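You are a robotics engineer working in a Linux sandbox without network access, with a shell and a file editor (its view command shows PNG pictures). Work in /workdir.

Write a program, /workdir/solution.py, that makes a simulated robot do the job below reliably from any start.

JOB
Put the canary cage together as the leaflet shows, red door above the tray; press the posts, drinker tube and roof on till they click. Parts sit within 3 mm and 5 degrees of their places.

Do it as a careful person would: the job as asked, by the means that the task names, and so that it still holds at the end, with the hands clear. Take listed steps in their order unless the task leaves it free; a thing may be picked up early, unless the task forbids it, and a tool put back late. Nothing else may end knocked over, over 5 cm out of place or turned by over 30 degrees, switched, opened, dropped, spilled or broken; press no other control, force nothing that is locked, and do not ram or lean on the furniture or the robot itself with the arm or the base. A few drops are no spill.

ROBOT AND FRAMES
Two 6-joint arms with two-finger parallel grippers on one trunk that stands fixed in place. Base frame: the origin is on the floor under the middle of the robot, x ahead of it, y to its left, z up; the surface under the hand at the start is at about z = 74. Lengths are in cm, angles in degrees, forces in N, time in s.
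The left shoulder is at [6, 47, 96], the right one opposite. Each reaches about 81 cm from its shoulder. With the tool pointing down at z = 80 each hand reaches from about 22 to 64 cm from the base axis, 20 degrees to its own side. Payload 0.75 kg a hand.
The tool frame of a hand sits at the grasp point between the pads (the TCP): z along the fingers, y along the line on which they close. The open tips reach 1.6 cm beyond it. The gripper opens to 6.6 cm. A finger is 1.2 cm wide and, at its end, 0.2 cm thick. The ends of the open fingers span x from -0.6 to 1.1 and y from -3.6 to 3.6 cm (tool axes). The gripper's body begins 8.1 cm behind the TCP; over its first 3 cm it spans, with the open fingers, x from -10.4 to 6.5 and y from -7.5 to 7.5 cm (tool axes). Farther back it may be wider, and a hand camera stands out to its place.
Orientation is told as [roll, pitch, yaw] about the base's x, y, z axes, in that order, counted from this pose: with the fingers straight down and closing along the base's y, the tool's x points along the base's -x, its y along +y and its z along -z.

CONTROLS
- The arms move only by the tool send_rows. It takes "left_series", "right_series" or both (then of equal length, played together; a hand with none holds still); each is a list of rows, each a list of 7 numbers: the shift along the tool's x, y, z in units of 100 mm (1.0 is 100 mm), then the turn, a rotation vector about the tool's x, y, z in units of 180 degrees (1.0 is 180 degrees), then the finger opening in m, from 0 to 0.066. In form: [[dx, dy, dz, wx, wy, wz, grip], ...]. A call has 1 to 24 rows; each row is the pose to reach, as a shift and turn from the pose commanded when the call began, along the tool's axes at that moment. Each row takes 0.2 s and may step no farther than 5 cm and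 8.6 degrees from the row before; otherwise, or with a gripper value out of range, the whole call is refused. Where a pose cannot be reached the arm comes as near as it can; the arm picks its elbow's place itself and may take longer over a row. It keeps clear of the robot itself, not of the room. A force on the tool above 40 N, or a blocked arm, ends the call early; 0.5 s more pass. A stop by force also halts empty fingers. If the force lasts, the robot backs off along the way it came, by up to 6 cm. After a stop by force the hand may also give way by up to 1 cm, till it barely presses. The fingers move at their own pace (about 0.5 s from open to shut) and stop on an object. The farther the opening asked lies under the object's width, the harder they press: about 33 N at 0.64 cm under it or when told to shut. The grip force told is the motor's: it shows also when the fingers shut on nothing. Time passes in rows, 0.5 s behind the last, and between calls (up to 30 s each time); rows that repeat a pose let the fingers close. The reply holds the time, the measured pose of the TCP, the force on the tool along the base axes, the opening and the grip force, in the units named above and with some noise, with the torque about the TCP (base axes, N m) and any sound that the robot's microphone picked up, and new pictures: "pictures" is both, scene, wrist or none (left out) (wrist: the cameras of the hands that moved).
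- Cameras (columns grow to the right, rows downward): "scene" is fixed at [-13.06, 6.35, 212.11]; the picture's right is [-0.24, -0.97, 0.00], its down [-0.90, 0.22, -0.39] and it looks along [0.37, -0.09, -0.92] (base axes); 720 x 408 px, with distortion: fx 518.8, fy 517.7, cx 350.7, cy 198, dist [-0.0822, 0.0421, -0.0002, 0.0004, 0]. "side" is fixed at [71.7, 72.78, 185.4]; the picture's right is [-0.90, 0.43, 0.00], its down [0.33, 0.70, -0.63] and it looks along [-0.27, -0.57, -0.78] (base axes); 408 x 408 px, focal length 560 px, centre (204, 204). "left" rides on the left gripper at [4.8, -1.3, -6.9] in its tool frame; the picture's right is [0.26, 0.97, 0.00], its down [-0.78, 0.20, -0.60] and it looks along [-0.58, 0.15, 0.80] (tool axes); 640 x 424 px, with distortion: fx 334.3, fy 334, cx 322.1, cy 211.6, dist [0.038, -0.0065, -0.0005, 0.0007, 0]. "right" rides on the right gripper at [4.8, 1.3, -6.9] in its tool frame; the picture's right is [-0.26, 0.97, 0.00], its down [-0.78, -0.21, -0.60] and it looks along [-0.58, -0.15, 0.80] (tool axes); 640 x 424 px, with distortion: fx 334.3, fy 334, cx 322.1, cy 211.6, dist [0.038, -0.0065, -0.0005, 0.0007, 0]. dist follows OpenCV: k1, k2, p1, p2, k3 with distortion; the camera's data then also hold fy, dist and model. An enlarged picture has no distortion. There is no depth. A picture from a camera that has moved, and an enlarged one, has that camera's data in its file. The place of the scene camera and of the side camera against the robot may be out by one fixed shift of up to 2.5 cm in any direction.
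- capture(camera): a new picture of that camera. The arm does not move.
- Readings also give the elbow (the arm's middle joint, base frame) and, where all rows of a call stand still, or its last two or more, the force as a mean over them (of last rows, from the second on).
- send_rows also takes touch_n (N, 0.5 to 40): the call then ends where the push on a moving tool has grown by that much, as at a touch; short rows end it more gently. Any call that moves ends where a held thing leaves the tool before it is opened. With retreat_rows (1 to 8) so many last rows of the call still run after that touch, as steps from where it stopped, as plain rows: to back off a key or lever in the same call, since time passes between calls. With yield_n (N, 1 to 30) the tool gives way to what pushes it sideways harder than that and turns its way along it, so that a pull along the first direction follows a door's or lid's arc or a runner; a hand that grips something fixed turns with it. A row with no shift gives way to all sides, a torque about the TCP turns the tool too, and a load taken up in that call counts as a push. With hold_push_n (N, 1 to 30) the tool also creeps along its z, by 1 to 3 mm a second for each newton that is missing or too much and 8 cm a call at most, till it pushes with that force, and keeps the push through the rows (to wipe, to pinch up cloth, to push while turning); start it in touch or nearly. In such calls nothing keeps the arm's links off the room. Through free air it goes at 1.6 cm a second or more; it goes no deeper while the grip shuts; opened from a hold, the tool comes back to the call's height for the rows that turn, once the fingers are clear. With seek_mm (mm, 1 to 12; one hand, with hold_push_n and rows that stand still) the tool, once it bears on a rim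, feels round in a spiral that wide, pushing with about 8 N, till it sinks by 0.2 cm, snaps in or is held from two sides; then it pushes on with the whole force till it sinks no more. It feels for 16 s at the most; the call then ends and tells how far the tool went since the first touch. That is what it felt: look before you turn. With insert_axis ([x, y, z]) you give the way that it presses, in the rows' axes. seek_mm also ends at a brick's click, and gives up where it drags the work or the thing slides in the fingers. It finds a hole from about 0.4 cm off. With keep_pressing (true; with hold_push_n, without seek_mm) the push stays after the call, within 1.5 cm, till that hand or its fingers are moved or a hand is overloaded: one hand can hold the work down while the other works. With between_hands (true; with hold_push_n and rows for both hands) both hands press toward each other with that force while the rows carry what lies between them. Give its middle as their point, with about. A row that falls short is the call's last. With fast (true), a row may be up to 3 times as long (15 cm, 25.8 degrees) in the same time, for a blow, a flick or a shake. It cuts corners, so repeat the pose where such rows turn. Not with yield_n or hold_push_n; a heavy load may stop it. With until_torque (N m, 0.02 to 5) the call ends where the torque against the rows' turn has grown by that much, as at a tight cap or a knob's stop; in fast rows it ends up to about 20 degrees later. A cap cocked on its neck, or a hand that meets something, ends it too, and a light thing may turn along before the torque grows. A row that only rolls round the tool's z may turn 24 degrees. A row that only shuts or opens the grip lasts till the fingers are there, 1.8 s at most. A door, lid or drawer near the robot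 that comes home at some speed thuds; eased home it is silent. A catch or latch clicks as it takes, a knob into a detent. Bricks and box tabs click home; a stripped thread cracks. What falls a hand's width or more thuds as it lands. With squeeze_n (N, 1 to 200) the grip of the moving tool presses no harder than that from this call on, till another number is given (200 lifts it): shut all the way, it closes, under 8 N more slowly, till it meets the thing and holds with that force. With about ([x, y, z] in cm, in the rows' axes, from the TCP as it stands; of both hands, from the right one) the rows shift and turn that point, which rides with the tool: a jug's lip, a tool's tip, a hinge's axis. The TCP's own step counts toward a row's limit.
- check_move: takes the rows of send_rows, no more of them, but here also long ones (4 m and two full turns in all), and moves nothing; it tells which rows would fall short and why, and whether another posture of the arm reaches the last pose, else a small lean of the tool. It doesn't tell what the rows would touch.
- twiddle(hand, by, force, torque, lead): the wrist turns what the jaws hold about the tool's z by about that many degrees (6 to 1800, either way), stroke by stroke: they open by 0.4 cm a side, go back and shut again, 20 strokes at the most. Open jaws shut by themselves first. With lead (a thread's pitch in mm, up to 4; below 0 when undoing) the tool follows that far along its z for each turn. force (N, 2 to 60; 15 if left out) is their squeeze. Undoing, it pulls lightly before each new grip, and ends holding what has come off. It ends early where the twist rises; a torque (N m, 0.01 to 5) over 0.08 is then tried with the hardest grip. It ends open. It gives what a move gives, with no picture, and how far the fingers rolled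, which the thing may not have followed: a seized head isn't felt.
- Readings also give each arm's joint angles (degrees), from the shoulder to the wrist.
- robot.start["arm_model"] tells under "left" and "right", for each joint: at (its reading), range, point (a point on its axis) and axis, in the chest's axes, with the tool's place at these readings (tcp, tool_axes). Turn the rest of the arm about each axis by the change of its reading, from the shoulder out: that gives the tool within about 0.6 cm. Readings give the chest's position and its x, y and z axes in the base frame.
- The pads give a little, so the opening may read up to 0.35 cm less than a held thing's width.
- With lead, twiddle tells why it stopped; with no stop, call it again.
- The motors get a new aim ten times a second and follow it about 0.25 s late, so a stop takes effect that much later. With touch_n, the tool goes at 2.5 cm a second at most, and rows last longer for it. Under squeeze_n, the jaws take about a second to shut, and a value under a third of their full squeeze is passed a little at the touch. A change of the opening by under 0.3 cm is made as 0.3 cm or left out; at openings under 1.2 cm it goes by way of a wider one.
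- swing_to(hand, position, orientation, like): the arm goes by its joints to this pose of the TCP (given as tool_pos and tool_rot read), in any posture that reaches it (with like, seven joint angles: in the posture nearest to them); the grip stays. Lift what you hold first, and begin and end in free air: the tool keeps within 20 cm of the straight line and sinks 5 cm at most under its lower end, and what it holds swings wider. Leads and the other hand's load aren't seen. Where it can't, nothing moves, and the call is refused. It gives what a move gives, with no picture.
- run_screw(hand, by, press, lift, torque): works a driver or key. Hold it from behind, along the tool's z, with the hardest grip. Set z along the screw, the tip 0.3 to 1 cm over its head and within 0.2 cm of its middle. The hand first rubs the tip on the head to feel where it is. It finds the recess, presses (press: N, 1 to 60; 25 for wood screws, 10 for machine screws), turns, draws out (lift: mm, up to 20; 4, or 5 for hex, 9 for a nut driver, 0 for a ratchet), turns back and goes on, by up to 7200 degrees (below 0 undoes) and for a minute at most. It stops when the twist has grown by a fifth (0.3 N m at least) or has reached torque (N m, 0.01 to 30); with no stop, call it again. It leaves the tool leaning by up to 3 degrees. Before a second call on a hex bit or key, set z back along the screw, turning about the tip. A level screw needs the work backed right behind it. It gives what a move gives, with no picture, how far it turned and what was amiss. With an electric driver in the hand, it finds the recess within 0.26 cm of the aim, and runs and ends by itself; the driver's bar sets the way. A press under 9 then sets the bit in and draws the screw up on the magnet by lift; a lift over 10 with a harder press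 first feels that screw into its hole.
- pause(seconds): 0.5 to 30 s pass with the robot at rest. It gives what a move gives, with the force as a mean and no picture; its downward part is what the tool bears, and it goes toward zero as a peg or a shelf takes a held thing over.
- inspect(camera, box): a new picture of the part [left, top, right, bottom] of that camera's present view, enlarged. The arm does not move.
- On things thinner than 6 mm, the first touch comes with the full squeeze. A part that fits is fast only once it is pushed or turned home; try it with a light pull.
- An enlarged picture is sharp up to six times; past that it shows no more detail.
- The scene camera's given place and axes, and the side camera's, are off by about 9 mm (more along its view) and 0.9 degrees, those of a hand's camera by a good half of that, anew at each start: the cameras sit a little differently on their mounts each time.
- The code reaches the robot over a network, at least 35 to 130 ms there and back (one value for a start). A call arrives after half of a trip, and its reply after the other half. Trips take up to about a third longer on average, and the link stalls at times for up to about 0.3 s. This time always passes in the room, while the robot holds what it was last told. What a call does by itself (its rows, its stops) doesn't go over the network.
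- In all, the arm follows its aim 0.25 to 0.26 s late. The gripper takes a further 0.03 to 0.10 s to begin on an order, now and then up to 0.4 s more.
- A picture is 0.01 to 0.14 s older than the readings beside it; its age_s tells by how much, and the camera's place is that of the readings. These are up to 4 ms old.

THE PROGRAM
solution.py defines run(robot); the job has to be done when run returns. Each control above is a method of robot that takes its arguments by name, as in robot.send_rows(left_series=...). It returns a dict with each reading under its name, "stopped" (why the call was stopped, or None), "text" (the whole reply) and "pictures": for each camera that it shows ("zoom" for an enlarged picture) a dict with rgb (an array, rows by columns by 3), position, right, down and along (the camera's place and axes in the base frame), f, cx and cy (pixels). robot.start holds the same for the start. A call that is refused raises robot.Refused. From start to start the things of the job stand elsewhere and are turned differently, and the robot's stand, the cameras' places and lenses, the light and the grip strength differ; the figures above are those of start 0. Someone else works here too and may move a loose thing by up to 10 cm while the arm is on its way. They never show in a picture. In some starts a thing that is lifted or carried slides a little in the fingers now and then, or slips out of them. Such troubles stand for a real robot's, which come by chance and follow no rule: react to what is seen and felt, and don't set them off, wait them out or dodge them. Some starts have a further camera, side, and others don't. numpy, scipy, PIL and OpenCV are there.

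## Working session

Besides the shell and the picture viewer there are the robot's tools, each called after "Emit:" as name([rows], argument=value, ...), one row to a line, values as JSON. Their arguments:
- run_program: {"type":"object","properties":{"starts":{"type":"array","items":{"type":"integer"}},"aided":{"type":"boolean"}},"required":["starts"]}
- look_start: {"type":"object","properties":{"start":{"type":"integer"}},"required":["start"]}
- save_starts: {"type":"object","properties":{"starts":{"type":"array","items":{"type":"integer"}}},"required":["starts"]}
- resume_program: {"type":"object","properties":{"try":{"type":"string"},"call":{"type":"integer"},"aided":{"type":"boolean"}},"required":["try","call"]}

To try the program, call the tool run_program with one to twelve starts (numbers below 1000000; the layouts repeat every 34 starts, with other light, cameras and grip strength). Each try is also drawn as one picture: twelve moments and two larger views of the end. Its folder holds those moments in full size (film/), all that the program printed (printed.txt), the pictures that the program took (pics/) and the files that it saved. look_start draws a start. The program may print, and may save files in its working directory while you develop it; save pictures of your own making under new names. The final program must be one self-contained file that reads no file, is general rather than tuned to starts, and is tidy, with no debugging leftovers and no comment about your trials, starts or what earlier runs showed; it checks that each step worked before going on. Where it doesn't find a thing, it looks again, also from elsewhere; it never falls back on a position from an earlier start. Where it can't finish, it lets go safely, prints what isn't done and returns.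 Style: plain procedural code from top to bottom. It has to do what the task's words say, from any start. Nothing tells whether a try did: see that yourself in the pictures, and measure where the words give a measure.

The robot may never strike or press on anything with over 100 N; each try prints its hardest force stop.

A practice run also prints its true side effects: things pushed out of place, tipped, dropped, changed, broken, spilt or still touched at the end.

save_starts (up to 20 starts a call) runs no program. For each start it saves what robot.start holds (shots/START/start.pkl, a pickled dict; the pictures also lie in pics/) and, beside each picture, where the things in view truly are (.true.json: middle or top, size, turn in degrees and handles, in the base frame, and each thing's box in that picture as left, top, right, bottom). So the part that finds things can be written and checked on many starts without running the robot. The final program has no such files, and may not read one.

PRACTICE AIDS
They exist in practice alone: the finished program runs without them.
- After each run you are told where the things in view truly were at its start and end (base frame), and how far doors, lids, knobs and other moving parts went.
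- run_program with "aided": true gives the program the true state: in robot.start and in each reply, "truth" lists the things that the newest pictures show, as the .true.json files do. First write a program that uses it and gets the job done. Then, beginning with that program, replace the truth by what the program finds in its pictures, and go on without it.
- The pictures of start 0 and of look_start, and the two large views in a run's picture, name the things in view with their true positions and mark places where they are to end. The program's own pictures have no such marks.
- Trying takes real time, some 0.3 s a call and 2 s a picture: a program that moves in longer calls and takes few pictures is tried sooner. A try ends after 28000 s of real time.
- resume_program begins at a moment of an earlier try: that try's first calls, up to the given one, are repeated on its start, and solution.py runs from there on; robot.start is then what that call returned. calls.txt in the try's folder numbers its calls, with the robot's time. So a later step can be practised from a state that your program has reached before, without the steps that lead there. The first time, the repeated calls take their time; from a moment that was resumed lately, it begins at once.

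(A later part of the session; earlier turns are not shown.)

```bash
cd /workdir/dev; cat src/g_look.py src/h_survey.py
```

```text
# ---------------------------------------------------------------- looking

ALIKE = {"base": [turn("z", 180)], "tube": [shift(z=6.12) @ turn("x", 180)]}


def bodies_from(eye, without=()):
    """Everything that can hide something, with its pose in the axes of a camera at eye."""
    bodies = [(thing["shape"], pose_of(name)) for name, thing in things.items() if thing["shape"] and name not in without]
    bodies += [(DECK_SHAPE, np.eye(4)), *arm_bodies("left"), *arm_bodies("right")]
    back = inv(eye)
    return [(shape, back @ pose) for shape, pose in bodies]


def zoom_box(camera, eye, focus, radius):
    """The part of a camera's view that shows a ball round focus, and about the lens of its enlarged picture."""
    lens, spot = state.lens[camera], apply(inv(eye), focus)
    middle = project(lens, spot)
    if spot[2] < 3 or (middle < 0).any() or (middle > lens["size"]).any():
        return None, None
    zoom = np.clip(lens["size"][1] * spot[2] / (2 * radius * lens["f"][1]), 1, 6)
    half = lens["size"] / zoom / 2
    corner = np.clip(middle, half, lens["size"] - half) - half
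    return np.r_[corner, corner + 2 * half], {**lens, "f": lens["f"] * zoom, "c": (lens["c"] - corner) * zoom}


def take_picture(camera, focus=None, radius=None):
    part = None if focus is None else zoom_box(camera, pose_of(camera + " camera"), focus, radius)[0]
    if part is None or part[2] - part[0] > 0.9 * state.lens[camera]["size"][0]:
        reply = note(state.robot.capture(camera=camera))
    else:
        reply = note(state.robot.inspect(camera=camera, box=np.round(part).astype(int).tolist()))
    return {**prepare(next(iter(reply["pictures"].values()))), "camera": camera + " camera"}


def best_fit(pic, shape, told, cov, others):
    """The best of several fits near a told pose: (pose, information, share of the edges found)."""
    _, slope = slopes(pic, told, {"point": shape["corners"], "normal": np.full((len(shape["corners"]), 2), 0.7)})
    reach = np.sqrt(np.median(np.sum(slope @ cov * slope, 1)))
    fits = [refine(pic, shape, told, told, cov, others, (int(np.clip(2.5 * reach, 6, 16)), 6, 4))]
    if reach > 2.5:
        for _, start in scatter_search(pic, shape, told, cov, others):
            if gap(start, fits[0][0])[0] > 0.03:
                fits.append(refine(pic, shape, start, told, cov, others))
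    offs = [untwist(inv(told) @ fit[0]) for fit in fits]
    return fits[np.argmax([fit[2] - 0.004 * off @ inv(cov) @ off for fit, off in zip(fits, offs)])]


def bias_of(shape, pose):
    """Covariance of the error that all edges of a thing share in one picture, mostly in its distance."""
    middle = apply(pose, middle_of(shape))
    ray = np.r_[middle @ pose[:3, :3], 0, 0, 0] * 0.02 / min(radius_of(shape), 9)
    return np.outer(ray, ray) + spread(0.015, 0.9 / radius_of(shape), shift(*middle_of(shape)))


def slack_of(name):
    """The thing whose pose is at fault when this one isn't quite where it was thought, and how it may have moved."""
    parent = things[name]["parent"]
    if parent in HANDS:
        return name, spread((0.4, 0.08, 0.4), (1.5, 9, 1.5), inv(things[name]["pose"]))
    if parent in RACKED or kind_of(name) == "post" and parent == "base":
        return slack_of(parent)
    if parent is not None:
        return name, spread((0.05, 0.8, 0.05), 0.2) if name == "tray" else spread(0.25, 15 / radius_of(things[name]["shape"]))
    return name, spread((0.7, 0.7, 0.02), (0.1, 0.1, 50 / radius_of(things[name]["shape"])), frame(pose_of(name)[:3, :3].T))


def sight(pic, name, least=0.45, start=None):
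    """Fits a thing in a picture, from a start if one is given, and learns from that if enough of its edges were found.

    Gives whether they were, or None if too little of the thing is in view."""
    eye, pose, shape = pose_of(pic["camera"]), pose_of(name), things[name]["shape"]
    told, others = inv(eye) @ pose, bodies_from(eye, [name])
    if start is None and len(edge_marks(pic, shape, told, others)["own"]) < 20:
        return None
    slope = adjoint(inv(pose)) @ (slope_of(name) - slope_of(pic["camera"]))
    cov, bias = slope @ state.cov @ slope.T, bias_of(shape, told)
    if start is None:
        found, info, share, _ = best_fit(pic, shape, told, cov + bias, others)
    else:
        found, info, share, _ = refine(pic, shape, inv(eye) @ start, told, cov + bias, others)
    change = untwist(inv(told) @ found)
    surprise = change @ np.linalg.solve(cov + bias, change)
    if start is None and (share < least + 0.05 or surprise > 20):
        culprit, slack = slack_of(name)
        carry = slope[:, things[culprit]["slot"]]
        wider = cov + carry @ slack @ carry.T
        again = best_fit(pic, shape, told, wider + bias, others)
        log(f"  wider {name}: share {share:.2f} -> {again[2]:.2f} d2 {surprise:.0f}")
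        if again[2] > max(least + 0.07, share + (0.07 if surprise < 20 else -0.01)):
            (found, info, share, _), cov, change = again, wider, untwist(inv(told) @ again[0])
            state.cov[things[culprit]["slot"], things[culprit]["slot"]] += slack
    log(f"  sight {pic['camera']} {name}: share {share:.2f} d2 {change @ inv(cov + bias) @ change:.1f}", change * [1, 1, 1, 57, 57, 57])
    show(pic, name, shape, found, others, share)
    if share < least:
        return False
    learn(slope, cov @ np.linalg.solve(cov + bias, change), np.linalg.solve(np.eye(6) + info @ bias, info))
    if name in ALIKE:
        weigh_sides(pic, name, found, others)
    return True


def weigh_sides(pic, name, found, others):
    """Counts what a picture says for each way round that a thing may be, and turns it to the likeliest."""
    thing, ways = things[name], [np.eye(4), *ALIKE[name]]
    fits = [refine(pic, thing["shape"], found @ way, found @ way, spread(0.04, 0.5), others, (4,)) for way in ways]
    thing["votes"] = thing["votes"] + np.array([(share - 0.45) * length for _, _, share, length in fits])
    best = int(np.argmax(thing["votes"]))
    log("   votes", name, thing["votes"] - thing["votes"].min())
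    if best:
        slot, carry = thing["slot"], adjoint(inv(ways[best]))
        state.cov[slot] = carry @ state.cov[slot]
        state.cov[:, slot] = state.cov[:, slot] @ carry.T
        thing.update(pose=thing["pose"] @ ways[best], votes=np.roll(thing["votes"], -best))


def doubt(name, against, spots, axes, cov):
    """Standard error (cm), along some axes, of where a thing lies against another, at the worst of some spots."""
    slope = slope_of(name) - slope_of(against)
    rows = np.array([axes @ (slope[:3] - skew(point) @ slope[3:]) for point in spots])
    return np.sqrt(np.sum(rows @ cov * rows, (1, 2)).max())


def cov_after(camera, names, focus, radius, q=None):
    """The filter's covariance as it would be after a look by a camera, whose arm may stand at other angles."""
    cov, kept = state.cov.copy(), None
    if q is not None:
        arm = arms[camera]
        kept, arm["read"] = arm["read"], q - arm["offset"] - arm["flex"]
        cov[arm["flex slot"]], cov[:, arm["flex slot"]] = 0, 0
        cov[arm["flex slot"], arm["flex slot"]] = np.diag(FLEX ** 2)
    eye = pose_of(camera + " camera")
    lens = zoom_box(camera, eye, focus, radius)[1]
    for name in names if lens else ():
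        pose = pose_of(name)
        marks = edge_marks(lens, things[name]["shape"], inv(eye) @ pose, bodies_from(eye, [name]), most=90)
        if len(marks["own"]) >= 20:
            flow = slopes(lens, inv(eye) @ pose, marks)[1]
            clear = np.where(marks["same"].all(1), 0.3, 0.8) * min(1.0, len(flow) / 60)
            slope = adjoint(inv(pose)) @ (slope_of(name) - slope_of(camera + " camera"))
            info = (flow.T * mark_weights(lens, inv(eye) @ pose, marks) * clear) @ flow
            info = np.linalg.solve(np.eye(6) + info @ bias_of(things[name]["shape"], inv(eye) @ pose), info)
            cov -= gain_of(slope, info, cov) @ (slope @ cov)
    if kept is not None:
        arms[camera]["read"] = kept
    return cov


def effort(a, b):
    """About how many seconds an arm takes between two sets of joint angles."""
    return np.abs(a - b) @ [0.03, 0.025, 0.02, 0.012, 0.015, 0.012]


def viewpoints(hand, focus, radius, room, heights=(12, 28, 45, 62, 82), count=26):
    """Joint angles from which the hand's camera sees a ball round focus over its fingers, from different sides."""
    mount = things[hand + " camera"]["pose"]
    ray = mount[:3, :3] @ [0, -0.26, 0.966]
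    aside = np.cross(ray, [0, 1, 0]) / norm(np.cross(ray, [0, 1, 0]))
    back = inv(frame(np.c_[aside, np.cross(ray, aside), ray], mount[:3, 3]))
    now, found = joints_now(hand), []
    for height in heights:
        for bearing in np.arange(0, 360, 22.5 if height < 70 else 90):
            line = shift(*focus) @ turn("z", bearing) @ turn("y", 90 + height)
            options = [(joints_for(hand, line @ shift(z=-max(15, 2.6 * radius) - far) @ turn("z", roll) @ back), far)
                       for far in (2, 8, 16) for roll in (0, 90, 180, 270)]
            options = sorted([(effort(now, q) + 0.15 * far, k, q) for k, (q, far) in enumerate(options) if q is not None])
            clear = next(((cost, q) for cost, _, q in options[:6] if clearance(hand, q, room, load=load_of(hand)) > 3), None)
            found += [clear] if clear else []
    found.sort(key=lambda option: option[0])
    return [found[int(k)] for k in np.linspace(0, len(found) - 1, min(count, len(found)))]


def measure(names, against, spots, radius, tolerance, movers=(), axes=np.eye(3), most=4):
    """Looks at things round some spots till the first is known well enough against a hand or another thing.

    Each look is the one that tells most for its time; the hands named as movers may go to look. Gives, for each
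    thing, what the looks found: True where it was seen, False where it should have shown and didn't."""
    focus, used, seen = np.mean(spots, 0), [], {name: [] for name in names}
    for _ in range(most):
        now = doubt(names[0], against, spots, axes, state.cov)
        if now < tolerance:
            break
        options = [(0, camera, None) for camera in ("scene", *HANDS)]
        for hand in movers:
            options += [(1 + cost, hand, q) for cost, q in viewpoints(hand, focus, radius, room_for(hand))]
        rated = []
        for cost, camera, q in options:
            place = (pose_of(camera + " camera") if q is None else tool_at(camera, q) @ things[camera + " camera"]["pose"])[:3, 3]
            if all(camera != before or norm(place - there) > 8 for before, there in used):
                after = doubt(names[0], against, spots, axes, cov_after(camera, names, focus, radius, q))
                gain = np.log(now / max(after, 0.8 * tolerance))
                rated.append((gain / (4 + cost), gain, len(rated), camera, q, place))
        for _, gain, _, camera, q, place in sorted(rated, reverse=True)[:4]:
            path = [] if q is None else find_path(camera, q, room_for(camera))
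            if path is not None:
                break
        else:
            break
        if gain < 0.04:
            break
        if path:
            run_path(camera, path)
        used.append((camera, place))
        pic = take_picture(camera, focus, radius)
        for name in names[::-1]:
            seen[name].append(sight(pic, name))
    log("measure", names[0], "doubt %.3f" % doubt(names[0], against, spots, axes, state.cov), seen)
    return seen


# ---------------------------------------------------------------- finding things on the table

CELL, UNSEEN = 0.4, -0.25
PLAN = np.stack(np.meshgrid(np.arange(0, 104, CELL), np.arange(-88, 80, CELL), TABLE, indexing="ij"), -1)[:, :, 0]
MAIN = {"base": GREEN, "roof": GREEN, "post rack": GREEN, "panel rack": WHITE, "tray": WHITE, "grille": WHITE,
        "feeder": YELLOW, "foot": BLUE, "tube": PALE, "perch rack": PINE, "cuttlebone": WHITE, "post": GREEN,
        "clip panel": WHITE, "door panel": WHITE, "end panel": WHITE, "perch": PINE}
TWO_WAY = ("roof", "post rack", "grille", "cuttlebone", "post", "perch")


def lying(kind, *turns):
    """Poses in which a part rests on the table over the origin, one for each turn."""
    corners = SHAPES[kind]["corners"]
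    spots = [apply(pose, corners) for pose in turns]
    return [shift(*-(s.min(0) + s.max(0))[:2] / 2, -s[:, 2].min()) @ pose for s, pose in zip(spots, turns)]


@lru_cache(maxsize=None)
def rests_of(kind):
    upright, sides = turn("x", 0), [turn("x", 90), turn("x", -90), turn("y", 90), turn("y", -90), turn("x", 180)]
    return lying(kind, *{"tube": [sides[0], upright, sides[4]], "cuttlebone": [upright, sides[0]], "post": sides[:1],
                         "clip panel": sides[:1], "door panel": sides[:1], "end panel": sides[:1]}.get(kind, [upright]))


@lru_cache(maxsize=None)
def look_of(kind):
    """The shape by which a thing is first found: a rack with its parts in it."""
    if kind not in RACKED:
        return SHAPES[kind]
    parts = [moved(post_solids() if kind == "post rack" else SHAPES[kind_of(name)]["solids"], pose)
             for name, pose in RACKED[kind].items()]
    unseen = [moved(SHAPES[kind_of(name)]["unseen"], pose) for name, pose in RACKED[kind].items()]
    return make_shape(SHAPES[kind]["solids"] + sum(parts, []), 0.5, sum(unseen, []))


def table_view(pics, colour, without):
    """One camera's pictures laid on the table's plane: how well each cell suits a thing of a colour, and its surround."""
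    eye = pose_of(pics[0]["camera"])
    rays = apply(inv(eye), PLAN)
    bodies = [(shape.get("whole", shape), pose) for shape, pose in bodies_from(eye, without)]
    met = first_hit(bodies, rays[::2, ::2].reshape(-1, 3))[1].reshape(rays[::2, ::2].shape[:2])
    hidden = cv2.dilate(np.kron((met >= 0) & ((met != WOOD) | (colour == PINE)), np.ones((2, 2), "u1")), np.ones((3, 3)))
    inner, outer = np.full(hidden.shape, UNSEEN, "f4"), np.full(hidden.shape, 0.2, "f4")
    for pic in pics:
        pixels = project(pic, rays)
        shown = (hidden == 0) & (rays[..., 2] > 1) & (pixels > 0).all(2) & (pixels < pic["size"] - 1).all(2)
        if shown.any():
            blur = 0.3 * CELL * pic["f"][0] / np.median(rays[..., 2][shown])
            own, wood = (sample(cv2.GaussianBlur(pic["tints"][c], (0, 0), blur), pixels)[shown] for c in (colour, WOOD))
            inner[shown], outer[shown] = 2 * own - 1, 0.8 * wood + 0.2 - 1.6 * own
    return inner, outer


def outline(shape, middle, pose, colour, spot, half):
    """The cells round middle that the shape's solids of one colour cover as seen from spot, and those next to them."""
    masks = np.zeros((2, 2 * half + 1, 2 * half + 1), "u1")
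    solids, points = shape["whole"]["solids"], apply(pose, shape["whole"]["corners"]) + middle
    flat = spot[:2] + (points[:, :2] - spot[:2]) * (spot[2] - TABLE) / np.maximum(spot[2] - points[:, 2:], 2)
    cells = np.round(((flat - middle[:2]) / CELL + half)[:, ::-1] * 8).astype("i4")
    first = 0
    for k, part in enumerate(solids):
        own = part["colour"] == (WOOD if colour == PINE else colour) and k < len(shape["solids"])
        corners, first = cells[first:first + len(part["points"])], first + len(part["points"])
        cv2.fillConvexPoly(masks[int(own)], cv2.convexHull(corners), 255, cv2.LINE_AA, 3)
    rest, inside = masks.astype("f4") / 255
    inside = inside ** 3
    return inside, (cv2.dilate(inside, np.ones((9, 9))) - cv2.dilate(inside, np.ones((3, 3)))) * (1 - 0.7 * rest)


def search(pics, name, near=None, within=0.0):
    """Poses on the table at which a thing might show in one camera's pictures, the best first.

    Near a given point they differ in their turn; else they lie at different places."""
    kind, spot = kind_of(name), pose_of(pics[0]["camera"])[:3, 3]
    shape, colour = look_of(kind), MAIN[kind]
    views = table_view(pics, colour, [name, *RACKED.get(kind, ())])
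    size = int(2 * radius_of(shape) / CELL) | 1
    zone = (PLAN[..., 0] > 10) & (PLAN[..., 0] < 72) if near is None else norm(PLAN[..., :2] - near[:2], axis=2) < within
    zone &= cv2.blur((views[0] > 0).astype("f4"), (size, size)) > 0.03
    zone &= cv2.blur((views[1] > 0.6).astype("f4"), (size + 12, size + 12)) > 0.15
    rests = rests_of(kind) if name in things else rests_of(kind)[:1]
    side, found = 40 if spot[2] > TABLE + 80 else 20, []
    for i, j, rest in itertools.product(range(0, PLAN.shape[0], side), range(0, PLAN.shape[1], side), rests):
        cells = np.argwhere(zone[i:i + side, j:j + side]) + (i, j)
        if not len(cells):
            continue
        (top, left), (bottom, right) = cells.min(0), cells.max(0) + 1
        middle, corners = PLAN[(top + bottom - 1) // 2, (left + right - 1) // 2], apply(rest, shape["corners"])
        grow = (spot[2] - TABLE) / max(spot[2] - TABLE - corners[:, 2].max(), 8)
        half = int((norm(corners[:, :2], axis=1).max() * grow + norm(middle[:2] - spot[:2]) * (grow - 1)) / CELL) + 6
        maps = [np.pad(view, half)[top:bottom + 2 * half, left:right + 2 * half] for view in views]
        for yaw in range(0, 180 if kind in TWO_WAY else 360, 6 if kind == "panel rack" else 10 if size > 25 else 20):
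            pose = turn("z", yaw) @ rest
            kernels = outline(shape, middle, pose, colour, spot, half)
            inside = cv2.matchTemplate(maps[0], kernels[0] / (kernels[0].sum() + 1e-6), cv2.TM_CCORR)
            if inside.max() < (-0.9 if size > 25 else -0.5):
                break
            if inside.max() < -0.15:
                continue
            around = cv2.matchTemplate(maps[1], kernels[1] / (kernels[1].sum() + 1e-6), cv2.TM_CCORR)
            score = np.where(zone[top:bottom, left:right], np.minimum(inside, around) * 0.6 + (inside + around) * 0.2, -1)
            a, b = np.unravel_index(score.argmax(), score.shape)
            found.append((score[a, b], shift(*PLAN[top + a, left + b]) @ pose))
    best = []
    for _, pose in sorted(found, key=lambda option: -option[0]):
        if len(best) < 5 and all(gap(pose, other)[0] > 6 or near is not None and gap(pose, other)[1] > 35 for other in best):
            best.append(pose)
    return best


def likeliest(pic, name, candidates):
    """Fits each candidate pose in a picture. Gives the fit with most to show for it, and its share of edges found."""
    eye, shape = pose_of(pic["camera"]), look_of(kind_of(name))
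    others, fits = bodies_from(eye, [name, *RACKED.get(name, ())]), [(-np.inf, None, 0.0)]
    for pose in candidates:
        upright = frame(pose[:3, :3].T, middle_of(shape))
        cov = spread((0.5, 0.5, 0.3), (1, 1, 5 if radius_of(shape) > 5 else 12), upright)
        found, _, share, length = best_fit(pic, shape, inv(eye) @ pose, cov, others)
        fits.append(((share - 0.3) * np.sqrt(length), eye @ found, share))
    return max(fits, key=lambda fit: fit[0])[1:]


def put_on_table(pic, name, found):
    """Starts anew with a thing that a picture shows at about this pose, resting on the table."""
    kind = kind_of(name)
    rest = max(rests_of(kind), key=lambda rest: rest[2, :3] @ found[2, :3])
    pose = shift(*(found @ inv(rest))[:2, 3], TABLE) @ turn("z", yaw_of(found @ inv(rest))) @ rest
    add_thing(name, look_of(kind), None, pose, spread((4, 4, 0.04), (0.15, 0.15, 15), inv(rest)))
    sight(pic, name, 0.2, found)
    things[name]["shape"] = SHAPES[kind]
    for part, place in RACKED.get(name, {}).items():
        slack = ((0.3, 0.05, 0.04), (1.5, 0.2, 0.2)) if "panel" in name else ((0.08, 0.08, 0.04), (0.5, 0.5, 1))
        add_thing(part, SHAPES[kind_of(part)], name, place, spread(*slack))


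def spot(pics, name, near=None, within=0.0):
    """Seeks a thing in the pictures that a camera has just taken, and checks the likely places in enlarged ones."""
    camera, shape, finds = pics[0]["camera"].split()[0], look_of(kind_of(name)), []
    for place in search(pics, name, near, within)[:1 if near is not None else 4]:
        focus = apply(place, middle_of(shape))
        pic = take_picture(camera, focus, radius_of(shape) + 3)
        found, share = likeliest(pic, name, [place] + search([pic], name, focus, 3.0))
        finds.append((share, len(finds), pic, found))
        if share > 0.5:
            break
    log("spot", camera, name, [round(float(f[0]), 2) for f in finds])
    if not finds or max(finds)[0] < 0.33:
        return False
    put_on_table(max(finds)[2], name, max(finds)[3])
    return True


def overview():
    """Pictures of the whole table from the scene camera, with the free arms drawn back."""
    for hand in HANDS:
        if arms[hand]["holds"] is None:
            park(hand, 105)
    return [take_picture("scene"), *(take_picture("scene", (42, y, TABLE), 32) for y in (-35, 20))]


def forget(name):
    if name in things:
        things[name]["shape"] = None


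def find(name, pics=None):
    """Finds a thing anywhere on the table: from above, and else with the hands' cameras, place by place."""
    before = pose_of(name)[:3, 3] if name in things else None
    forget(name)
    if spot(pics or overview(), name):
        return
    places = [(x, y, TABLE) for x in (20, 42) for y in (-50, -25, 0, 25, 45)]
    for place in places if before is None else [before] + sorted(places, key=lambda place: norm(place - before)):
        hand = min(HANDS, key=lambda hand: norm(SHOULDER[hand] - place) + 100 * (arms[hand]["holds"] is not None))
        views = viewpoints(hand, np.array(place), 14, room_for(hand), (50, 65))
        path = next(filter(None, (find_path(hand, q, room_for(hand)) for _, q in views[:5])), None)
        if path:
            run_path(hand, path)
            if spot([take_picture(hand)], name, np.array(place), 22):
                return
    raise Trouble(f"the {kind_of(name)} was not found")


def map_table(pics):
    """Notes how far each cell lies inside the table's edge, and points over whatever else stands at its back and sides."""
    inner, outer = table_view(pics, BLACK, ())
    top = cv2.morphologyEx((outer > 0.7).astype("u1"), cv2.MORPH_OPEN, np.ones((7, 7)))
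    _, labels, sizes, _ = cv2.connectedComponentsWithStats(top)
    cells = np.argwhere((labels > 0) & (sizes[labels, 4] > 0.3 * sizes[1:, 4].max()))
    top = cv2.fillConvexPoly(np.zeros_like(top), cv2.convexHull(cells[:, ::-1].astype("i4")), 1)
    state.table = cv2.distanceTransform(top, cv2.DIST_L2, 5) * CELL
    strange = cv2.morphologyEx(((outer < 0.5) & (inner != UNSEEN)).astype("u1"), cv2.MORPH_OPEN, np.ones((11, 11)))
    strange &= (PLAN[..., 0] > 58) | (np.abs(PLAN[..., 1]) > 70) & (PLAN[..., 0] > 20)
    rim = (strange > cv2.erode(strange, np.ones((9, 9)))) & (PLAN[..., 0] < 85)
    state.clutter = np.vstack([PLAN[::4, ::4][rim[::4, ::4]] + (0, 0, z) for z in range(1, 28, 2)])


def survey():
    pics = overview()
    names = ["base", "roof", "post rack", "tray", "panel rack", "grille", "feeder 1", "feeder 2", "foot", "perch rack",
             "tube", "cuttlebone"]
    missing = [name for name in names if not spot(pics, name)]
    map_table(pics)
    return missing


def calibrate(hand):
    """Looks at the base from several postures, which tells how the arm's joints and its camera are off."""
    focus, slot = apply(pose_of("base"), (0, 0, 3)), arms[hand]["offset slot"]
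    views = [q for _, q in viewpoints(hand, focus, 12, room_for(hand), (35, 55, 75), 20)]
    good = 0
    while views and good < 3:
        left = [np.trace(cov_after(hand, ["base"], focus, 12, q)[slot, slot]) * (1 + 0.05 * effort(joints_now(hand), q)) for q in views]
        path = find_path(hand, views.pop(int(np.argmin(left))), room_for(hand))
        if path:
            run_path(hand, path)
            good += bool(sight(take_picture(hand, focus, 13), "base"))
    if not good:
        raise Trouble(f"the {hand} hand's camera does not find the base")
```

```bash
cd /workdir/dev; cat src/i_plan.py src/j_hands.py
```

```text
# ---------------------------------------------------------------- where the parts go, and how they can be held

CLIP_SEAT, DOOR_SEAT = shift(0, 6, 4.6) @ turn("z", 180), shift(0, -6, 4.6)
SEATS = {"grille": [shift(z=2.6)], "tray": [shift(0, -2.4, 0.34)], "clip panel": [CLIP_SEAT], "door panel": [DOOR_SEAT],
         "post": [shift(x, y, 4.6) for x in (-10, 10) for y in (-6, 6)],
         "end panel": [shift(10 * s, 0, 4.6) @ turn("z", 90 * s) for s in (-1, 1)],
         "perch": [shift(x, 0, 11.6) for x in (-4.5, 4.5)], "cuttlebone": [CLIP_SEAT @ shift(0, 0.8, 8.2)],
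         "foot": [DOOR_SEAT @ shift(7.05, -1.85, 2)], "tube": [DOOR_SEAT @ shift(7.05, -1.85, 5.4)],
         "feeder": [shift(11.45 * s, 0, 5.9) @ turn("z", 90 * s) for s in (-1, 1)], "roof": [shift(z=18.7)]}

# The ways by which a part may come to its seat, as poses against the seat; it is let go at the last.
PANEL_WAY = [[shift(z=16.2), shift(z=8), shift()]]
LEANING = shift(z=-3.5) @ turn("x", -8) @ shift(z=3.5)
WAYS = {"base": [[shift(z=2.5), shift()]], "grille": [[shift(z=4), shift()]], "post": [[shift(z=3.2), shift()]], "roof": [[shift(z=3), shift()]],
        "tray": [[shift(0, -14, 2), shift(0, -13.2, 0.1), shift(y=-8.2)]],
        "clip panel": PANEL_WAY, "door panel": PANEL_WAY, "end panel": PANEL_WAY,
        "perch": [[shift(z=9.5) @ turn("z", a), shift(z=3.5) @ turn("z", a), shift(z=2.5), shift(z=0.4)] for a in (-32, 32)],
        "cuttlebone": [[shift(0, 2.5, 10.5) @ LEANING, shift(0, 1, 3.5) @ LEANING, shift(z=3) @ LEANING, shift(z=0.9) @ LEANING]],
        "foot": [[shift(0, -3.5, 1.5), shift(z=1.5), shift()]], "feeder": [[shift(0, -2.3, 1.7), shift(z=1.7), shift()]],
        "tube": [[shift(0, -0.8, 3), shift(z=1.5), shift()]]}
TIGHT = 0.12
ASKEW = 0.85  # the width at which the fingers meet a panel that they can only reach at a slant


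def twins_of(kind):
    """The turns that leave a part as it is."""
    if kind == "perch":
        return [turn("z", flip) @ turn("y", roll) for flip in (0, 180) for roll in range(-40, 41, 10)]
    step = {"post": 90, "tube": 15, "grille": 180, "roof": 180, "end panel": 180, "cuttlebone": 180}.get(kind, 360)
    return [turn("z", angle) for angle in range(0, 360, step)]


def pinches(point, yaw, width, most, cost=0.0, pose=np.eye(4), backs=(0.3, 0.9)):
    """Grasps on a point that close along the y axis turned by yaw, from above or tilted by up to most degrees."""
    return [(pose @ shift(*point) @ turn("z", yaw) @ DOWN @ turn("y", tilt) @ turn("z", flip) @ shift(-0.15, 0, -back),
             width, cost + 0.5 * back + 0.004 * abs(tilt))
            for tilt in range(-most, most + 1, 15) for flip in (0, 180) for back in backs]


def all_pinches(kind):
    if kind == "base":
        return sum([pinches((x, 6.3 * s, 4.2), 0, 2.2, 30, 0.2 * abs(x), backs=(0.7,)) for s in (-1, 1) for x in (-5, 0, 5)]
                   + [pinches((10.2 * s, 0, 4.2), 90, 2.4, 30, 1.5, backs=(0.7,)) for s in (-1, 1)], [])
    if kind == "tray":
        return pinches((0, -6.45, 1), 90, 2.4, 75) + sum([pinches((8.15 * s, y, 0.8), 90, 0.3, 60, 1 - 0.2 * y, backs=(1.1,)) for s in (-1, 1) for y in (-1.5, 0.5)], []) \
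            + pinches((0, -5.1, 1.3), 0, 0.6, 45, 1, shift(2.8)) + pinches((0, -5.1, 1.3), 0, 0.6, 45, 1, shift(-2.8))
    if kind == "post":
        return sum([pinches((0, 0, z), yaw, 2.5 if yaw % 90 else 1.8, 105, 0.05 * z + 3 * bool(yaw % 90), backs=(0.2,))
                    for z in (4, 7, 10, 12.6) for yaw in (0, 45, 90, 135)], [])
    if "panel" in kind:
        half = 5.5 if kind == "end panel" else 9.5
        square = sum([pinches((x, 0, 13.3), 0, 0.4, 75, 0.35 * abs(x), backs=(0.3,)) for x in np.linspace(2 - half, half - 2, 5)], [])
        return square + [(pose @ turn("x", skew), ASKEW, cost + 4 + abs(skew) / 4) for pose, _, cost in square
                         for skew in (-20, -12, 12, 20) if kind != "end panel"]
    if kind == "perch":
        return sum([pinches((0, y, 0), 90, 1.2, 60, 0.3 * abs(y), turn("y", roll)) for y in (-2, 0, 2) for roll in range(-30, 31, 15)], [])
    if kind == "cuttlebone":
        return sum([pinches((0, 0, z), 90, 3.1, 105, 0.2 * z) + pinches((0, 0, z), 0, 1, 105, 0.2 * z) for z in (0.5, 1.8)], [])
    if kind == "foot":
        return sum([pinches((0, 0, 2), yaw, 3, 90, abs(yaw - 90) / 30, backs=(0.5, 1.05)) for yaw in range(0, 180, 10)], [])
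    if kind == "feeder":
        return sum([pinches((0, -0.4, z), 90, 4.4, 90, 0.1 * z) for z in (2, 3)], []) + pinches((0, -1.87, 3.3), 0, 0.25, 60, 1) \
            + sum([pinches((2.07 * s, -0.4, 3.3), 90, 0.25, 45, 1.5) for s in (-1, 1)], [])
    if kind == "tube":
        return sum([pinches((0, 0, 3.6), yaw, 2.78, 120, backs=(0.5, 1.0)) for yaw in range(0, 180, 15)], [])
    return pinches((0, 0, 1.4), 90, 0.56, 75) if kind == "grille" else pinches((0, 0, 6.25), 0, 1.26, 75)


def hand_gap(pose, width, points):
    """The least gap (cm, up to 1) between points and a hand at a pose; the body is given a wider berth."""
    shape, local = hand_shape(round(width, 1)), apply(inv(pose), points)
    local = local[((local > shape["corners"].min(0) - 1.5) & (local < shape["corners"].max(0) + 1.5)).all(1)]
    return min(1.0, (outside(shape, local).min(1) - BERTH).min()) if len(local) else 1.0


@lru_cache(maxsize=None)
def grasps_of(kind):
    """The holds on a part: each is a cost, the tool's pose in the part's frame and the width between the pads."""
    return [(cost, pose, width) for pose, width, cost in all_pinches(kind)
            if min(hand_gap(pose, width + more, SHAPES[kind]["fine"]) for more in (0.3, 1.2)) > 0 or width == ASKEW]


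def family_of(name):
    """A thing, and all that sits on it."""
    return [name] + [kin for other, thing in things.items() if thing["parent"] == name for kin in family_of(other)]


def close_room(hand, spot, name, planned=False):
    """What is in the way of an arm that moves a part, with closely set points near spot. The other arm will make room."""
    without = family_of(name)
    clouds = [apply(pose_of(other), thing["shape"]["fine"]) for other, thing in things.items()
              if thing["shape"] and other not in without and norm(pose_of(other)[:3, 3] - spot) < 45]
    if holder_of(name) == OTHER[hand] and not planned:
        clouds.append(apply(pose_of(OTHER[hand]), hand_shape(round(arms[OTHER[hand]]["width"], 1))["fine"]))
    fine = np.vstack([*clouds, state.clutter])
    return {**room_for(hand, without, alone=True), "fine": fine[norm(fine - spot, axis=1) < 34], "known": {},
            "load": SHAPES[kind_of(name)]["corners"], "tight": -0.1 if holder_of(name) == hand else TIGHT}


def way_cost(hand, poses, width, room):
    """What it costs in closeness to things that the arm stands at these poses of its tool; infinite where it can't."""
    least = 1.0
    for pose in poses:
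        key = round(width, 1), np.round(pose * 50).astype(int).tobytes()
        if key not in room["known"]:
            tips = apply(pose, hand_shape(round(width, 1))["corners"][:16])
            free = min(floor_gap(tips), hand_gap(pose, width, room["fine"]))
            q = joints_for(hand, pose) if free > room["tight"] else None
            room["known"][key] = -1 if q is None else min(free, clearance(hand, q, room, width, fingers=False) - 0.7)
        least = min(least, room["known"][key])
        if least <= room["tight"]:
            return np.inf
    return 4 * max(0.6 - least, 0)


def way_strain(hand, poses):
    """The worst strain along poses of the tool (the last axis but two runs along the way)."""
    q = solve_joints(hand, poses)
    jump = np.abs(np.diff(q, axis=-2)).max((-1, -2))
    return np.where(jump < 70, strain(hand, q).max(-1), np.inf)


def way_off(hand, tool, width, room):
    """The best place for an open hand to come from to a grasp, or go to after it, with its cost."""
    offs = [tool @ shift(z=-4.5), shift(z=3.5) @ tool @ shift(z=-1.5), shift(z=5) @ tool]
    costs = []
    for off in offs:
        costs.append(0.7 * len(costs) + way_cost(hand, [blend(tool, off, 0.5), off], width, room)
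                     + 0.3 * way_strain(hand, np.array([tool, off])))
        if costs[-1] < 1:
            break
    return min(costs), offs[int(np.argmin(costs))]


def lift_of(name, pose):
    """Where a part goes first when it is taken up: straight up, and out from under the deck."""
    kind = kind_of(name)
    under = DECK_EDGE + 1.5 - apply(pose, SHAPES[kind]["corners"])[:, 0].min()
    if ("panel" in kind or kind == "post") and pose[2, 2] > 0.9:
        return pose @ shift(z=3.2)
    return shift(max(under, 0), 0, 2 if under > 0 else 3.5 if kind == "cuttlebone" else 2.5) @ pose


def stop_cost(hand, name, pose, grasp, width, room):
    """What it costs to take a part up, or put it down, at a pose."""
    cost = way_cost(hand, [pose @ grasp], width + 1.2, room)
    cost += cost < np.inf and way_cost(hand, [lift_of(name, pose) @ grasp], width, room)
    return cost + (cost < np.inf and way_off(hand, pose @ grasp, width + 1.2, room)[0])


def route_cost(hand, route, grasp, width, room):
    if floor_gap(apply(route[0], room["load"])) < 0.5:
        return np.inf
    cost = way_cost(hand, [route[-1] @ grasp], width + 0.7, room)
    cost += cost < np.inf and way_cost(hand, route[:-1] @ grasp, width, room)
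    return cost + (cost < np.inf and way_off(hand, route[-1] @ grasp, width + 0.7, room)[0])


def holds_on(hand, name):
    """The grasps that a hand has or can get on a part where it is, each as (cost, pose in the part's frame, width)."""
    parent, pose = things[name]["parent"], pose_of(name)
    if parent in HANDS:
        return [(0.0, inv(things[name]["pose"]), arms[hand]["span"])] if parent == hand else []
    costs, poses, widths = (np.array(column) for column in zip(*grasps_of(kind_of(name))))
    costs = costs + way_strain(hand, np.stack([pose @ poses, lift_of(name, pose) @ poses], 1))
    costs[(widths == ASKEW) & (costs[widths != ASKEW].min() < 4)] = np.inf
    room = close_room(hand, pose[:3, 3], name)
    holds = [(costs[k] + stop_cost(hand, name, pose, poses[k], widths[k], room), poses[k], widths[k])
             for k in np.nonzero(costs < np.inf)[0]]
    return sorted([hold for hold in holds if hold[0] < np.inf], key=lambda hold: hold[0])


def routes_to(kind, seat):
    """For each way to a seat and each twin of the part, the part's poses along it."""
    return np.array([[seat @ step @ twin for step in way] for way in WAYS[kind] for twin in twins_of(kind)])


def seatings(hand, name, routes, holds, count=1):
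    """The best pairs of a hold and a route (in the room's frame), each as (cost, hold, number of the route)."""
    if not holds:
        return []
    table = way_strain(hand, routes[:, None] @ np.array([hold[1] for hold in holds])[:, None]) + [hold[0] for hold in holds]
    room, found = close_room(hand, routes[0, -1, :3, 3], name, True), {}
    for r, k in zip(*np.unravel_index(np.argsort(table, axis=None), table.shape)):
        bound = sorted(option[0] for option in found.values())[count - 1] if len(found) >= count else np.inf
        if table[r, k] >= bound:
            break
        cost = table[r, k] + route_cost(hand, routes[r], *holds[k][1:], room)
        if cost < found.get(k, [np.inf])[0]:
            found[k] = cost, holds[k], r
    return sorted(found.values(), key=lambda option: option[0])[:count]


def bare_spots(name, keep_free):
    """Points on the table that are clear of all things but this one, and of some more points."""
    spots = PLAN[55:126:10, 80:330:10].reshape(-1, 3)
    near = room_for(None, family_of(name), alone=True)["tree"].query(spots)[0]
    near = np.minimum(near, cKDTree(keep_free).query(spots)[0] - 4)
    size = radius_of(SHAPES[kind_of(name)])
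    return spots[(near > size + 2.5) & (state.table[55:126:10, 80:330:10].ravel() > 0.7 * size + 2)]


def stops_for(name, keep_free, aloft):
    """Poses in which a part can wait for a new grasp: on the table, or in the air between the hands."""
    kind, now = kind_of(name), pose_of(name)
    if aloft:
        leans = [turn("x", a) for a in (-30, 0, 30)] + [turn("y", a) for a in (-45, 45)] + [turn("x", 90), turn("y", 90)]
        spots, poses = [(x, y, z) for x in (28, 38) for y in (-10, 0, 10) for z in (102, 108)], leans
        poses = [pose @ shift(*-middle_of(SHAPES[kind])) for pose in poses]
    else:
        spots = bare_spots(name, keep_free)
        spots = some_of(spots[np.argsort(norm(spots - (35, 0, TABLE), axis=1))], 45)
        poses = sorted([rests_of(kind)[0] @ twin for twin in twins_of(kind)], key=lambda pose: -pose[2, :3] @ now[2, :3])[:1]
    return np.array([shift(*spot) @ turn("z", yaw) @ pose for spot in spots for yaw in range(0, 360, 20) for pose in poses]).reshape(-1, 4, 4)


def hands_apart(old, new):
    """For two lists of holds on one part: the gaps (cm, up to 1) between the two hands, both a little open."""
    clouds = [apply(pose, hand_shape(round(width + 1.2, 1))["fine"]) for _, pose, width in new]
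    return np.array([[hand_gap(pose, width + 0.8, cloud) for cloud in clouds] for _, pose, width in old])


def pass_cost(stop, giver, old, taker, new, name, rooms):
    """What it costs to pass a part from one grasp to another at a stop."""
    cost, spot = 0.0, stop[:3, 3].round(-1)
    for hand, (_, grasp, width), (_, facing, span) in ((giver, old, new), (taker, new, old)):
        if (hand, *spot) not in rooms:
            rooms[(hand, *spot)] = close_room(hand, spot, name, True)
        room = rooms[(hand, *spot)]
        if stop[2, 3] < TABLE + 10:
            cost += stop_cost(hand, name, stop, grasp, width, room)
        else:
            q, load = solve_joints(hand, stop @ grasp), apply(inv(grasp), SHAPES[kind_of(name)]["cloud"])
            bodies = arm_bodies(OTHER[hand], solve_joints(OTHER[hand], stop @ facing), span + 0.8)
            limbs = np.vstack([apply(pose, shape["cloud"]) for shape, pose in bodies[1:]])
            if not clearance(hand, q, {**room, "points": np.vstack([room["points"], limbs])}, width, load) > 2.5:
                return np.inf
            room = {**room, "known": {}, "fine": np.vstack([room["fine"], apply(bodies[0][1], bodies[0][0]["fine"])])}
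            cost += way_off(hand, stop @ grasp, width + 1.0, room)[0]
        if cost == np.inf:
            break
    return cost


def some_of(items, count):
    """The first third of so many items, and the rest spread over what remains."""
    rest = range(count // 3, len(items))
    return list(items[:count // 3]) + [items[k] for k in rest[::len(rest) // (count - count // 3) + 1]]


def plan_relay(name, holds, routes, keep_free, aloft):
    """The best stop between a hold that a hand can get and one that suits the routes; without routes, any will do."""
    stops, rooms, options = stops_for(name, keep_free, aloft), {}, []
    if not len(stops) or not any(holds.values()):
        return {"cost": np.inf}

    def usable(some):
        return [hold for hold in some if apply(stops[0] @ hold[1], hand_shape(round(hold[2] + 1.2, 1))["corners"])[:, 2].min() > TABLE + TIGHT]

    def table(hand, some):
        tools = stops[:, None] @ np.array([hold[1] for hold in some])
        after = tools @ shift(z=-4.5) if aloft else shift(z=3) @ tools
        return way_strain(hand, np.stack([tools, after], 2)) + [hold[0] for hold in some]

    every = usable(sorted([hold for hold in grasps_of(kind_of(name)) if hold[2] != ASKEW], key=lambda hold: hold[0]))
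    olds = {hand: some_of(usable(holds[hand]), 75) for hand in HANDS}
    news = {hand: some_of(every if routes is None else [(cost, *hold[1:]) for cost, hold, _ in seatings(hand, name, routes, every, 90)], 75)
            for hand in HANDS}
    tables = [{hand: table(hand, some[hand]) for hand in HANDS if some[hand]} for some in (olds, news)]
    far = norm(stops[:, :3, 3] - pose_of(name)[:3, 3], axis=1)[:, None] / 40
    for giver, taker in itertools.product(*tables):
        a, b = tables[0][giver], tables[1][taker]
        if aloft and giver != taker:
            apart = hands_apart(olds[giver], news[taker])
            i, j = np.nonzero(apart > 0.5)
            total = a[:, i] + b[:, j] + far + 4 * (1 - apart[i, j])
            options += [(total[s, k], s, giver, i[k], taker, j[k]) for s in range(len(stops)) for k in np.argsort(total[s])[:2]]
        elif not aloft:
            options += [(a[s, i] + b[s, j] + far[s, 0], s, giver, i, taker, j)
                        for s in range(len(stops)) for i in np.argsort(a[s])[:2] for j in np.argsort(b[s])[:2]]
    best = {"cost": np.inf}
    for cost, s, giver, i, taker, j in sorted(options)[:1500]:
        if cost + 2.3 >= best["cost"]:
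            break
        cost += 2 + pass_cost(stops[s], giver, olds[giver][i], taker, news[taker][j], name, rooms)
        if cost < best["cost"]:
            best = {"cost": cost, "hand": giver, "hold": olds[giver][i], "stop": stops[s], "new hold": news[taker][j]}
    return best


def plan_for(name, routes, keep_free, direct):
    """How a part gets along one of the routes: straight away, or, if that costs too much, by way of a stop for a new grasp."""
    holds = {hand: holds_on(hand, name) for hand in HANDS}
    plans = [{"cost": cost, "hand": hand, "hold": hold, "route": r} for hand in HANDS if routes is not None
             for cost, hold, r in seatings(hand, name, routes, holds[hand])] + [{"cost": np.inf}]
    slender = kind_of(name) in ("post", "perch") or "panel" in name
    if not slender and all(plan["cost"] > direct for plan in plans):
        plans.append(plan_relay(name, holds, routes, keep_free, False))
    if name != "base" and routes is not None and all(plan["cost"] > direct for plan in plans):
        plans.append(plan_relay(name, holds, routes, keep_free, True))
    return min(plans, key=lambda plan: plan["cost"])


# ---------------------------------------------------------------- taking up, passing on and putting down

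def centre_of(name):
    return apply(pose_of(name), middle_of(SHAPES[kind_of(name)]))


def size_of(name):
    return radius_of(SHAPES[kind_of(name)]) + 1.5


def glance(camera, name):
    return sight(take_picture(camera, centre_of(name), size_of(name)), name)


def go_to(hand, pose):
    q = joints_for(hand, pose)
    if q is None:
        raise Trouble(f"a place is out of the {hand} arm's reach")
    travel(hand, q)


def find_again(name, hand):
    """Seeks a thing that isn't where it was: from where the hand stands, and else all over the table."""
    while things[name]["parent"] in things and name in RACKED.get(things[name]["parent"], ()):
        name = things[name]["parent"]
    near = pose_of(name)[:3, 3]
    forget(name)
    if not spot([take_picture(hand)], name, near, 13):
        find(name)


def approach(hand, name, grasp, width):
    """Brings the open hand before a part and makes sure of where that is. False if the plan no longer fits."""
    pose, room = pose_of(name), close_room(hand, centre_of(name), name)
    opening = next((w for w in (width + 2.2, width + 1.7) if w < 6.6 and way_cost(hand, [pose @ grasp], w, room) < 1), width + 1.2)
    off = inv(pose) @ way_off(hand, pose @ grasp, opening, room)[1]
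    far = blend(grasp, off, 1.8)
    reserve(hand, pose @ np.array([far, grasp]))
    arms[hand]["grip"] = min(opening, 6.6)
    go_to(hand, pose @ (far if way_cost(hand, [pose @ far], opening, room) < 1 else off))
    seen = glance(hand, name)
    if not seen:
        loosen(name, 0.5, 3)
    spots = [(pose_of(name) @ grasp)[:3, 3]]
    axes = np.diag([0.7, 1, 0.7]) @ (pose_of(name) @ grasp)[:3, :3].T
    slide(hand, pose_of(name) @ off)
    movers = [OTHER[hand]] if arms[OTHER[hand]]["holds"] is None else []
    seen = any(measure([name], hand, spots, size_of(name), 0.16, movers, axes, 3)[name]) or seen
    if not seen and holder_of(name) is None:
        find_again(name, hand)
    elif not seen:
        raise Trouble(f"the {kind_of(name)} is not seen in the hand")
    room = close_room(hand, centre_of(name), name)
    return gap(pose, pose_of(name))[0] < 1.5 and gap(pose, pose_of(name))[1] < 12 and seen \
        and way_cost(hand, [pose_of(name) @ grasp], width + 1.0, {**room, "tight": 0}) < np.inf, off


def grip(hand, name, grasp, width):
    """Shuts the fingers on a part; their pads centre it and turn it to their faces."""
    off = untwist(inv(pose_of(hand)) @ pose_of(name) @ grasp)
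    set_grip(hand, 0, 2, **({"squeeze_n": 12} if width == ASKEW else {}))
    log("grip", hand, name, "width %.2f of %.2f" % (arms[hand]["width"], width), "off", off * [1, 1, 1, 57, 57, 57])
    if not width - 0.6 < arms[hand]["width"] < width + 0.45:
        set_grip(hand, width + 1.2, squeeze_n=200)
        return False
    if width == ASKEW:
        grasp, width = grasp @ turn("x", np.degrees(np.arctan(grasp[1, 2] / grasp[1, 1]))), 0.4
    cov = spread((0.15, 0.06, 0.15), (0.7, 2, 0.7), grasp) + spread(0, (0, 0, 4 * (name in ("foot", "cuttlebone"))))
    put_thing(name, hand, twist(off * [1, 0, 1, 0, 1, 0]) @ inv(grasp), cov)
    arms[hand].update(holds=name, span=width)
    return True


def let_go(hand, name):
    """Opens the fingers and draws the hand back from a part."""
    arm, room = arms[hand], {**close_room(hand, pose_of(hand)[:3, 3], name), "tight": -0.3}
    opening = next((w for w in (arm["span"] + 1.6, arm["span"] + 1.1) if way_cost(hand, [pose_of(hand)], w, room) < 1), arm["span"] + 0.7)
    set_grip(hand, opening, 2)
    arm["holds"] = None
    slide(hand, way_off(hand, pose_of(hand), opening, room)[1], 1.2, free=False)
    arm["needs"] = []


def pick(hand, name, grasp, width):
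    """Takes a part from where it is. False if it has to be planned anew."""
    ready, off = approach(hand, name, grasp, width)
    if not ready:
        return False
    settle(hand, pose_of(name) @ off, 0.25)
    slide(hand, pose_of(name) @ grasp, 1.2)
    settle(hand, pose_of(name) @ grasp, 0.15, tries=2)
    giver, lifted = things[name]["parent"], lift_of(name, pose_of(name)) @ grasp
    if not grip(hand, name, grasp, width):
        slide(hand, pose_of(name) @ off)
        loosen(name, 0.6, 8)
        return False
    if giver in HANDS:
        let_go(giver, name)
    else:
        if giver in things:
            loosen(giver, (0.1, 0.1, 0), (0, 0, 0.4))
        slide(hand, lifted, 1.0, free=False)
    if width == ASKEW:
        set_grip(hand, 0, 2, squeeze_n=200)
        loosen(name, 0.2, (1, 6, 1), grasp)
    arms[hand]["needs"] = []
    glance(hand, name)
    return True


def put_down(hand, name, pose):
    """Sets the held part on the table."""
    back = inv(things[name]["pose"])
    reserve(hand, [lift_of(name, pose) @ back, pose @ back])
    go_to(hand, lift_of(name, pose) @ back)
    slide(hand, shift(z=0.6) @ pose @ back)
    slide(hand, shift(z=-0.25) @ pose @ back, 0.3, free=False)
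    rest = max(rests_of(kind_of(name)), key=lambda rest: rest[2, :3] @ pose[2, :3])
    put_thing(name, None, shift(*(pose_of(name) - pose)[:2, 3]) @ pose, spread((0.4, 0.4, 0.04), (0.15, 0.15, 3), inv(rest)))
    let_go(hand, name)
    glance(hand, name)


def fetch(name, routes, keep_free, against="base"):
    """Gets a part into a hand so that it can go along one of the routes, and gives the hand and that route.

    Without routes, the part is only set aside."""
    stops = 0
    for _ in range(9):
        plan = plan_for(name, None if routes is None else pose_of(against) @ routes, keep_free,
                        9.0 + 8 * stops + 3 * (holder_of(name) is not None))
        log("plan", name, {k: np.round(v[:3, 3], 1) if k == "stop" else round(float(v[0]), 1) if "hold" in k else v for k, v in plan.items()})
        if plan["cost"] == np.inf:
            raise Trouble(f"the arms can't bring the {kind_of(name)} to its place")
        hand = plan["hand"]
        if holder_of(name) != hand:
            pick(hand, name, *plan["hold"][1:])
        elif "stop" not in plan:
            return hand, routes[plan["route"]]
        elif plan["stop"][2, 3] < TABLE + 10:
            put_down(hand, name, plan["stop"])
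            if routes is None:
                return None
            stops += 1
        else:
            park(OTHER[hand])
            go_to(hand, plan["stop"] @ plan["hold"][1])
            stops += pick(OTHER[hand], name, *plan["new hold"][1:])
    raise Trouble(f"the {kind_of(name)} could not be taken up")
```

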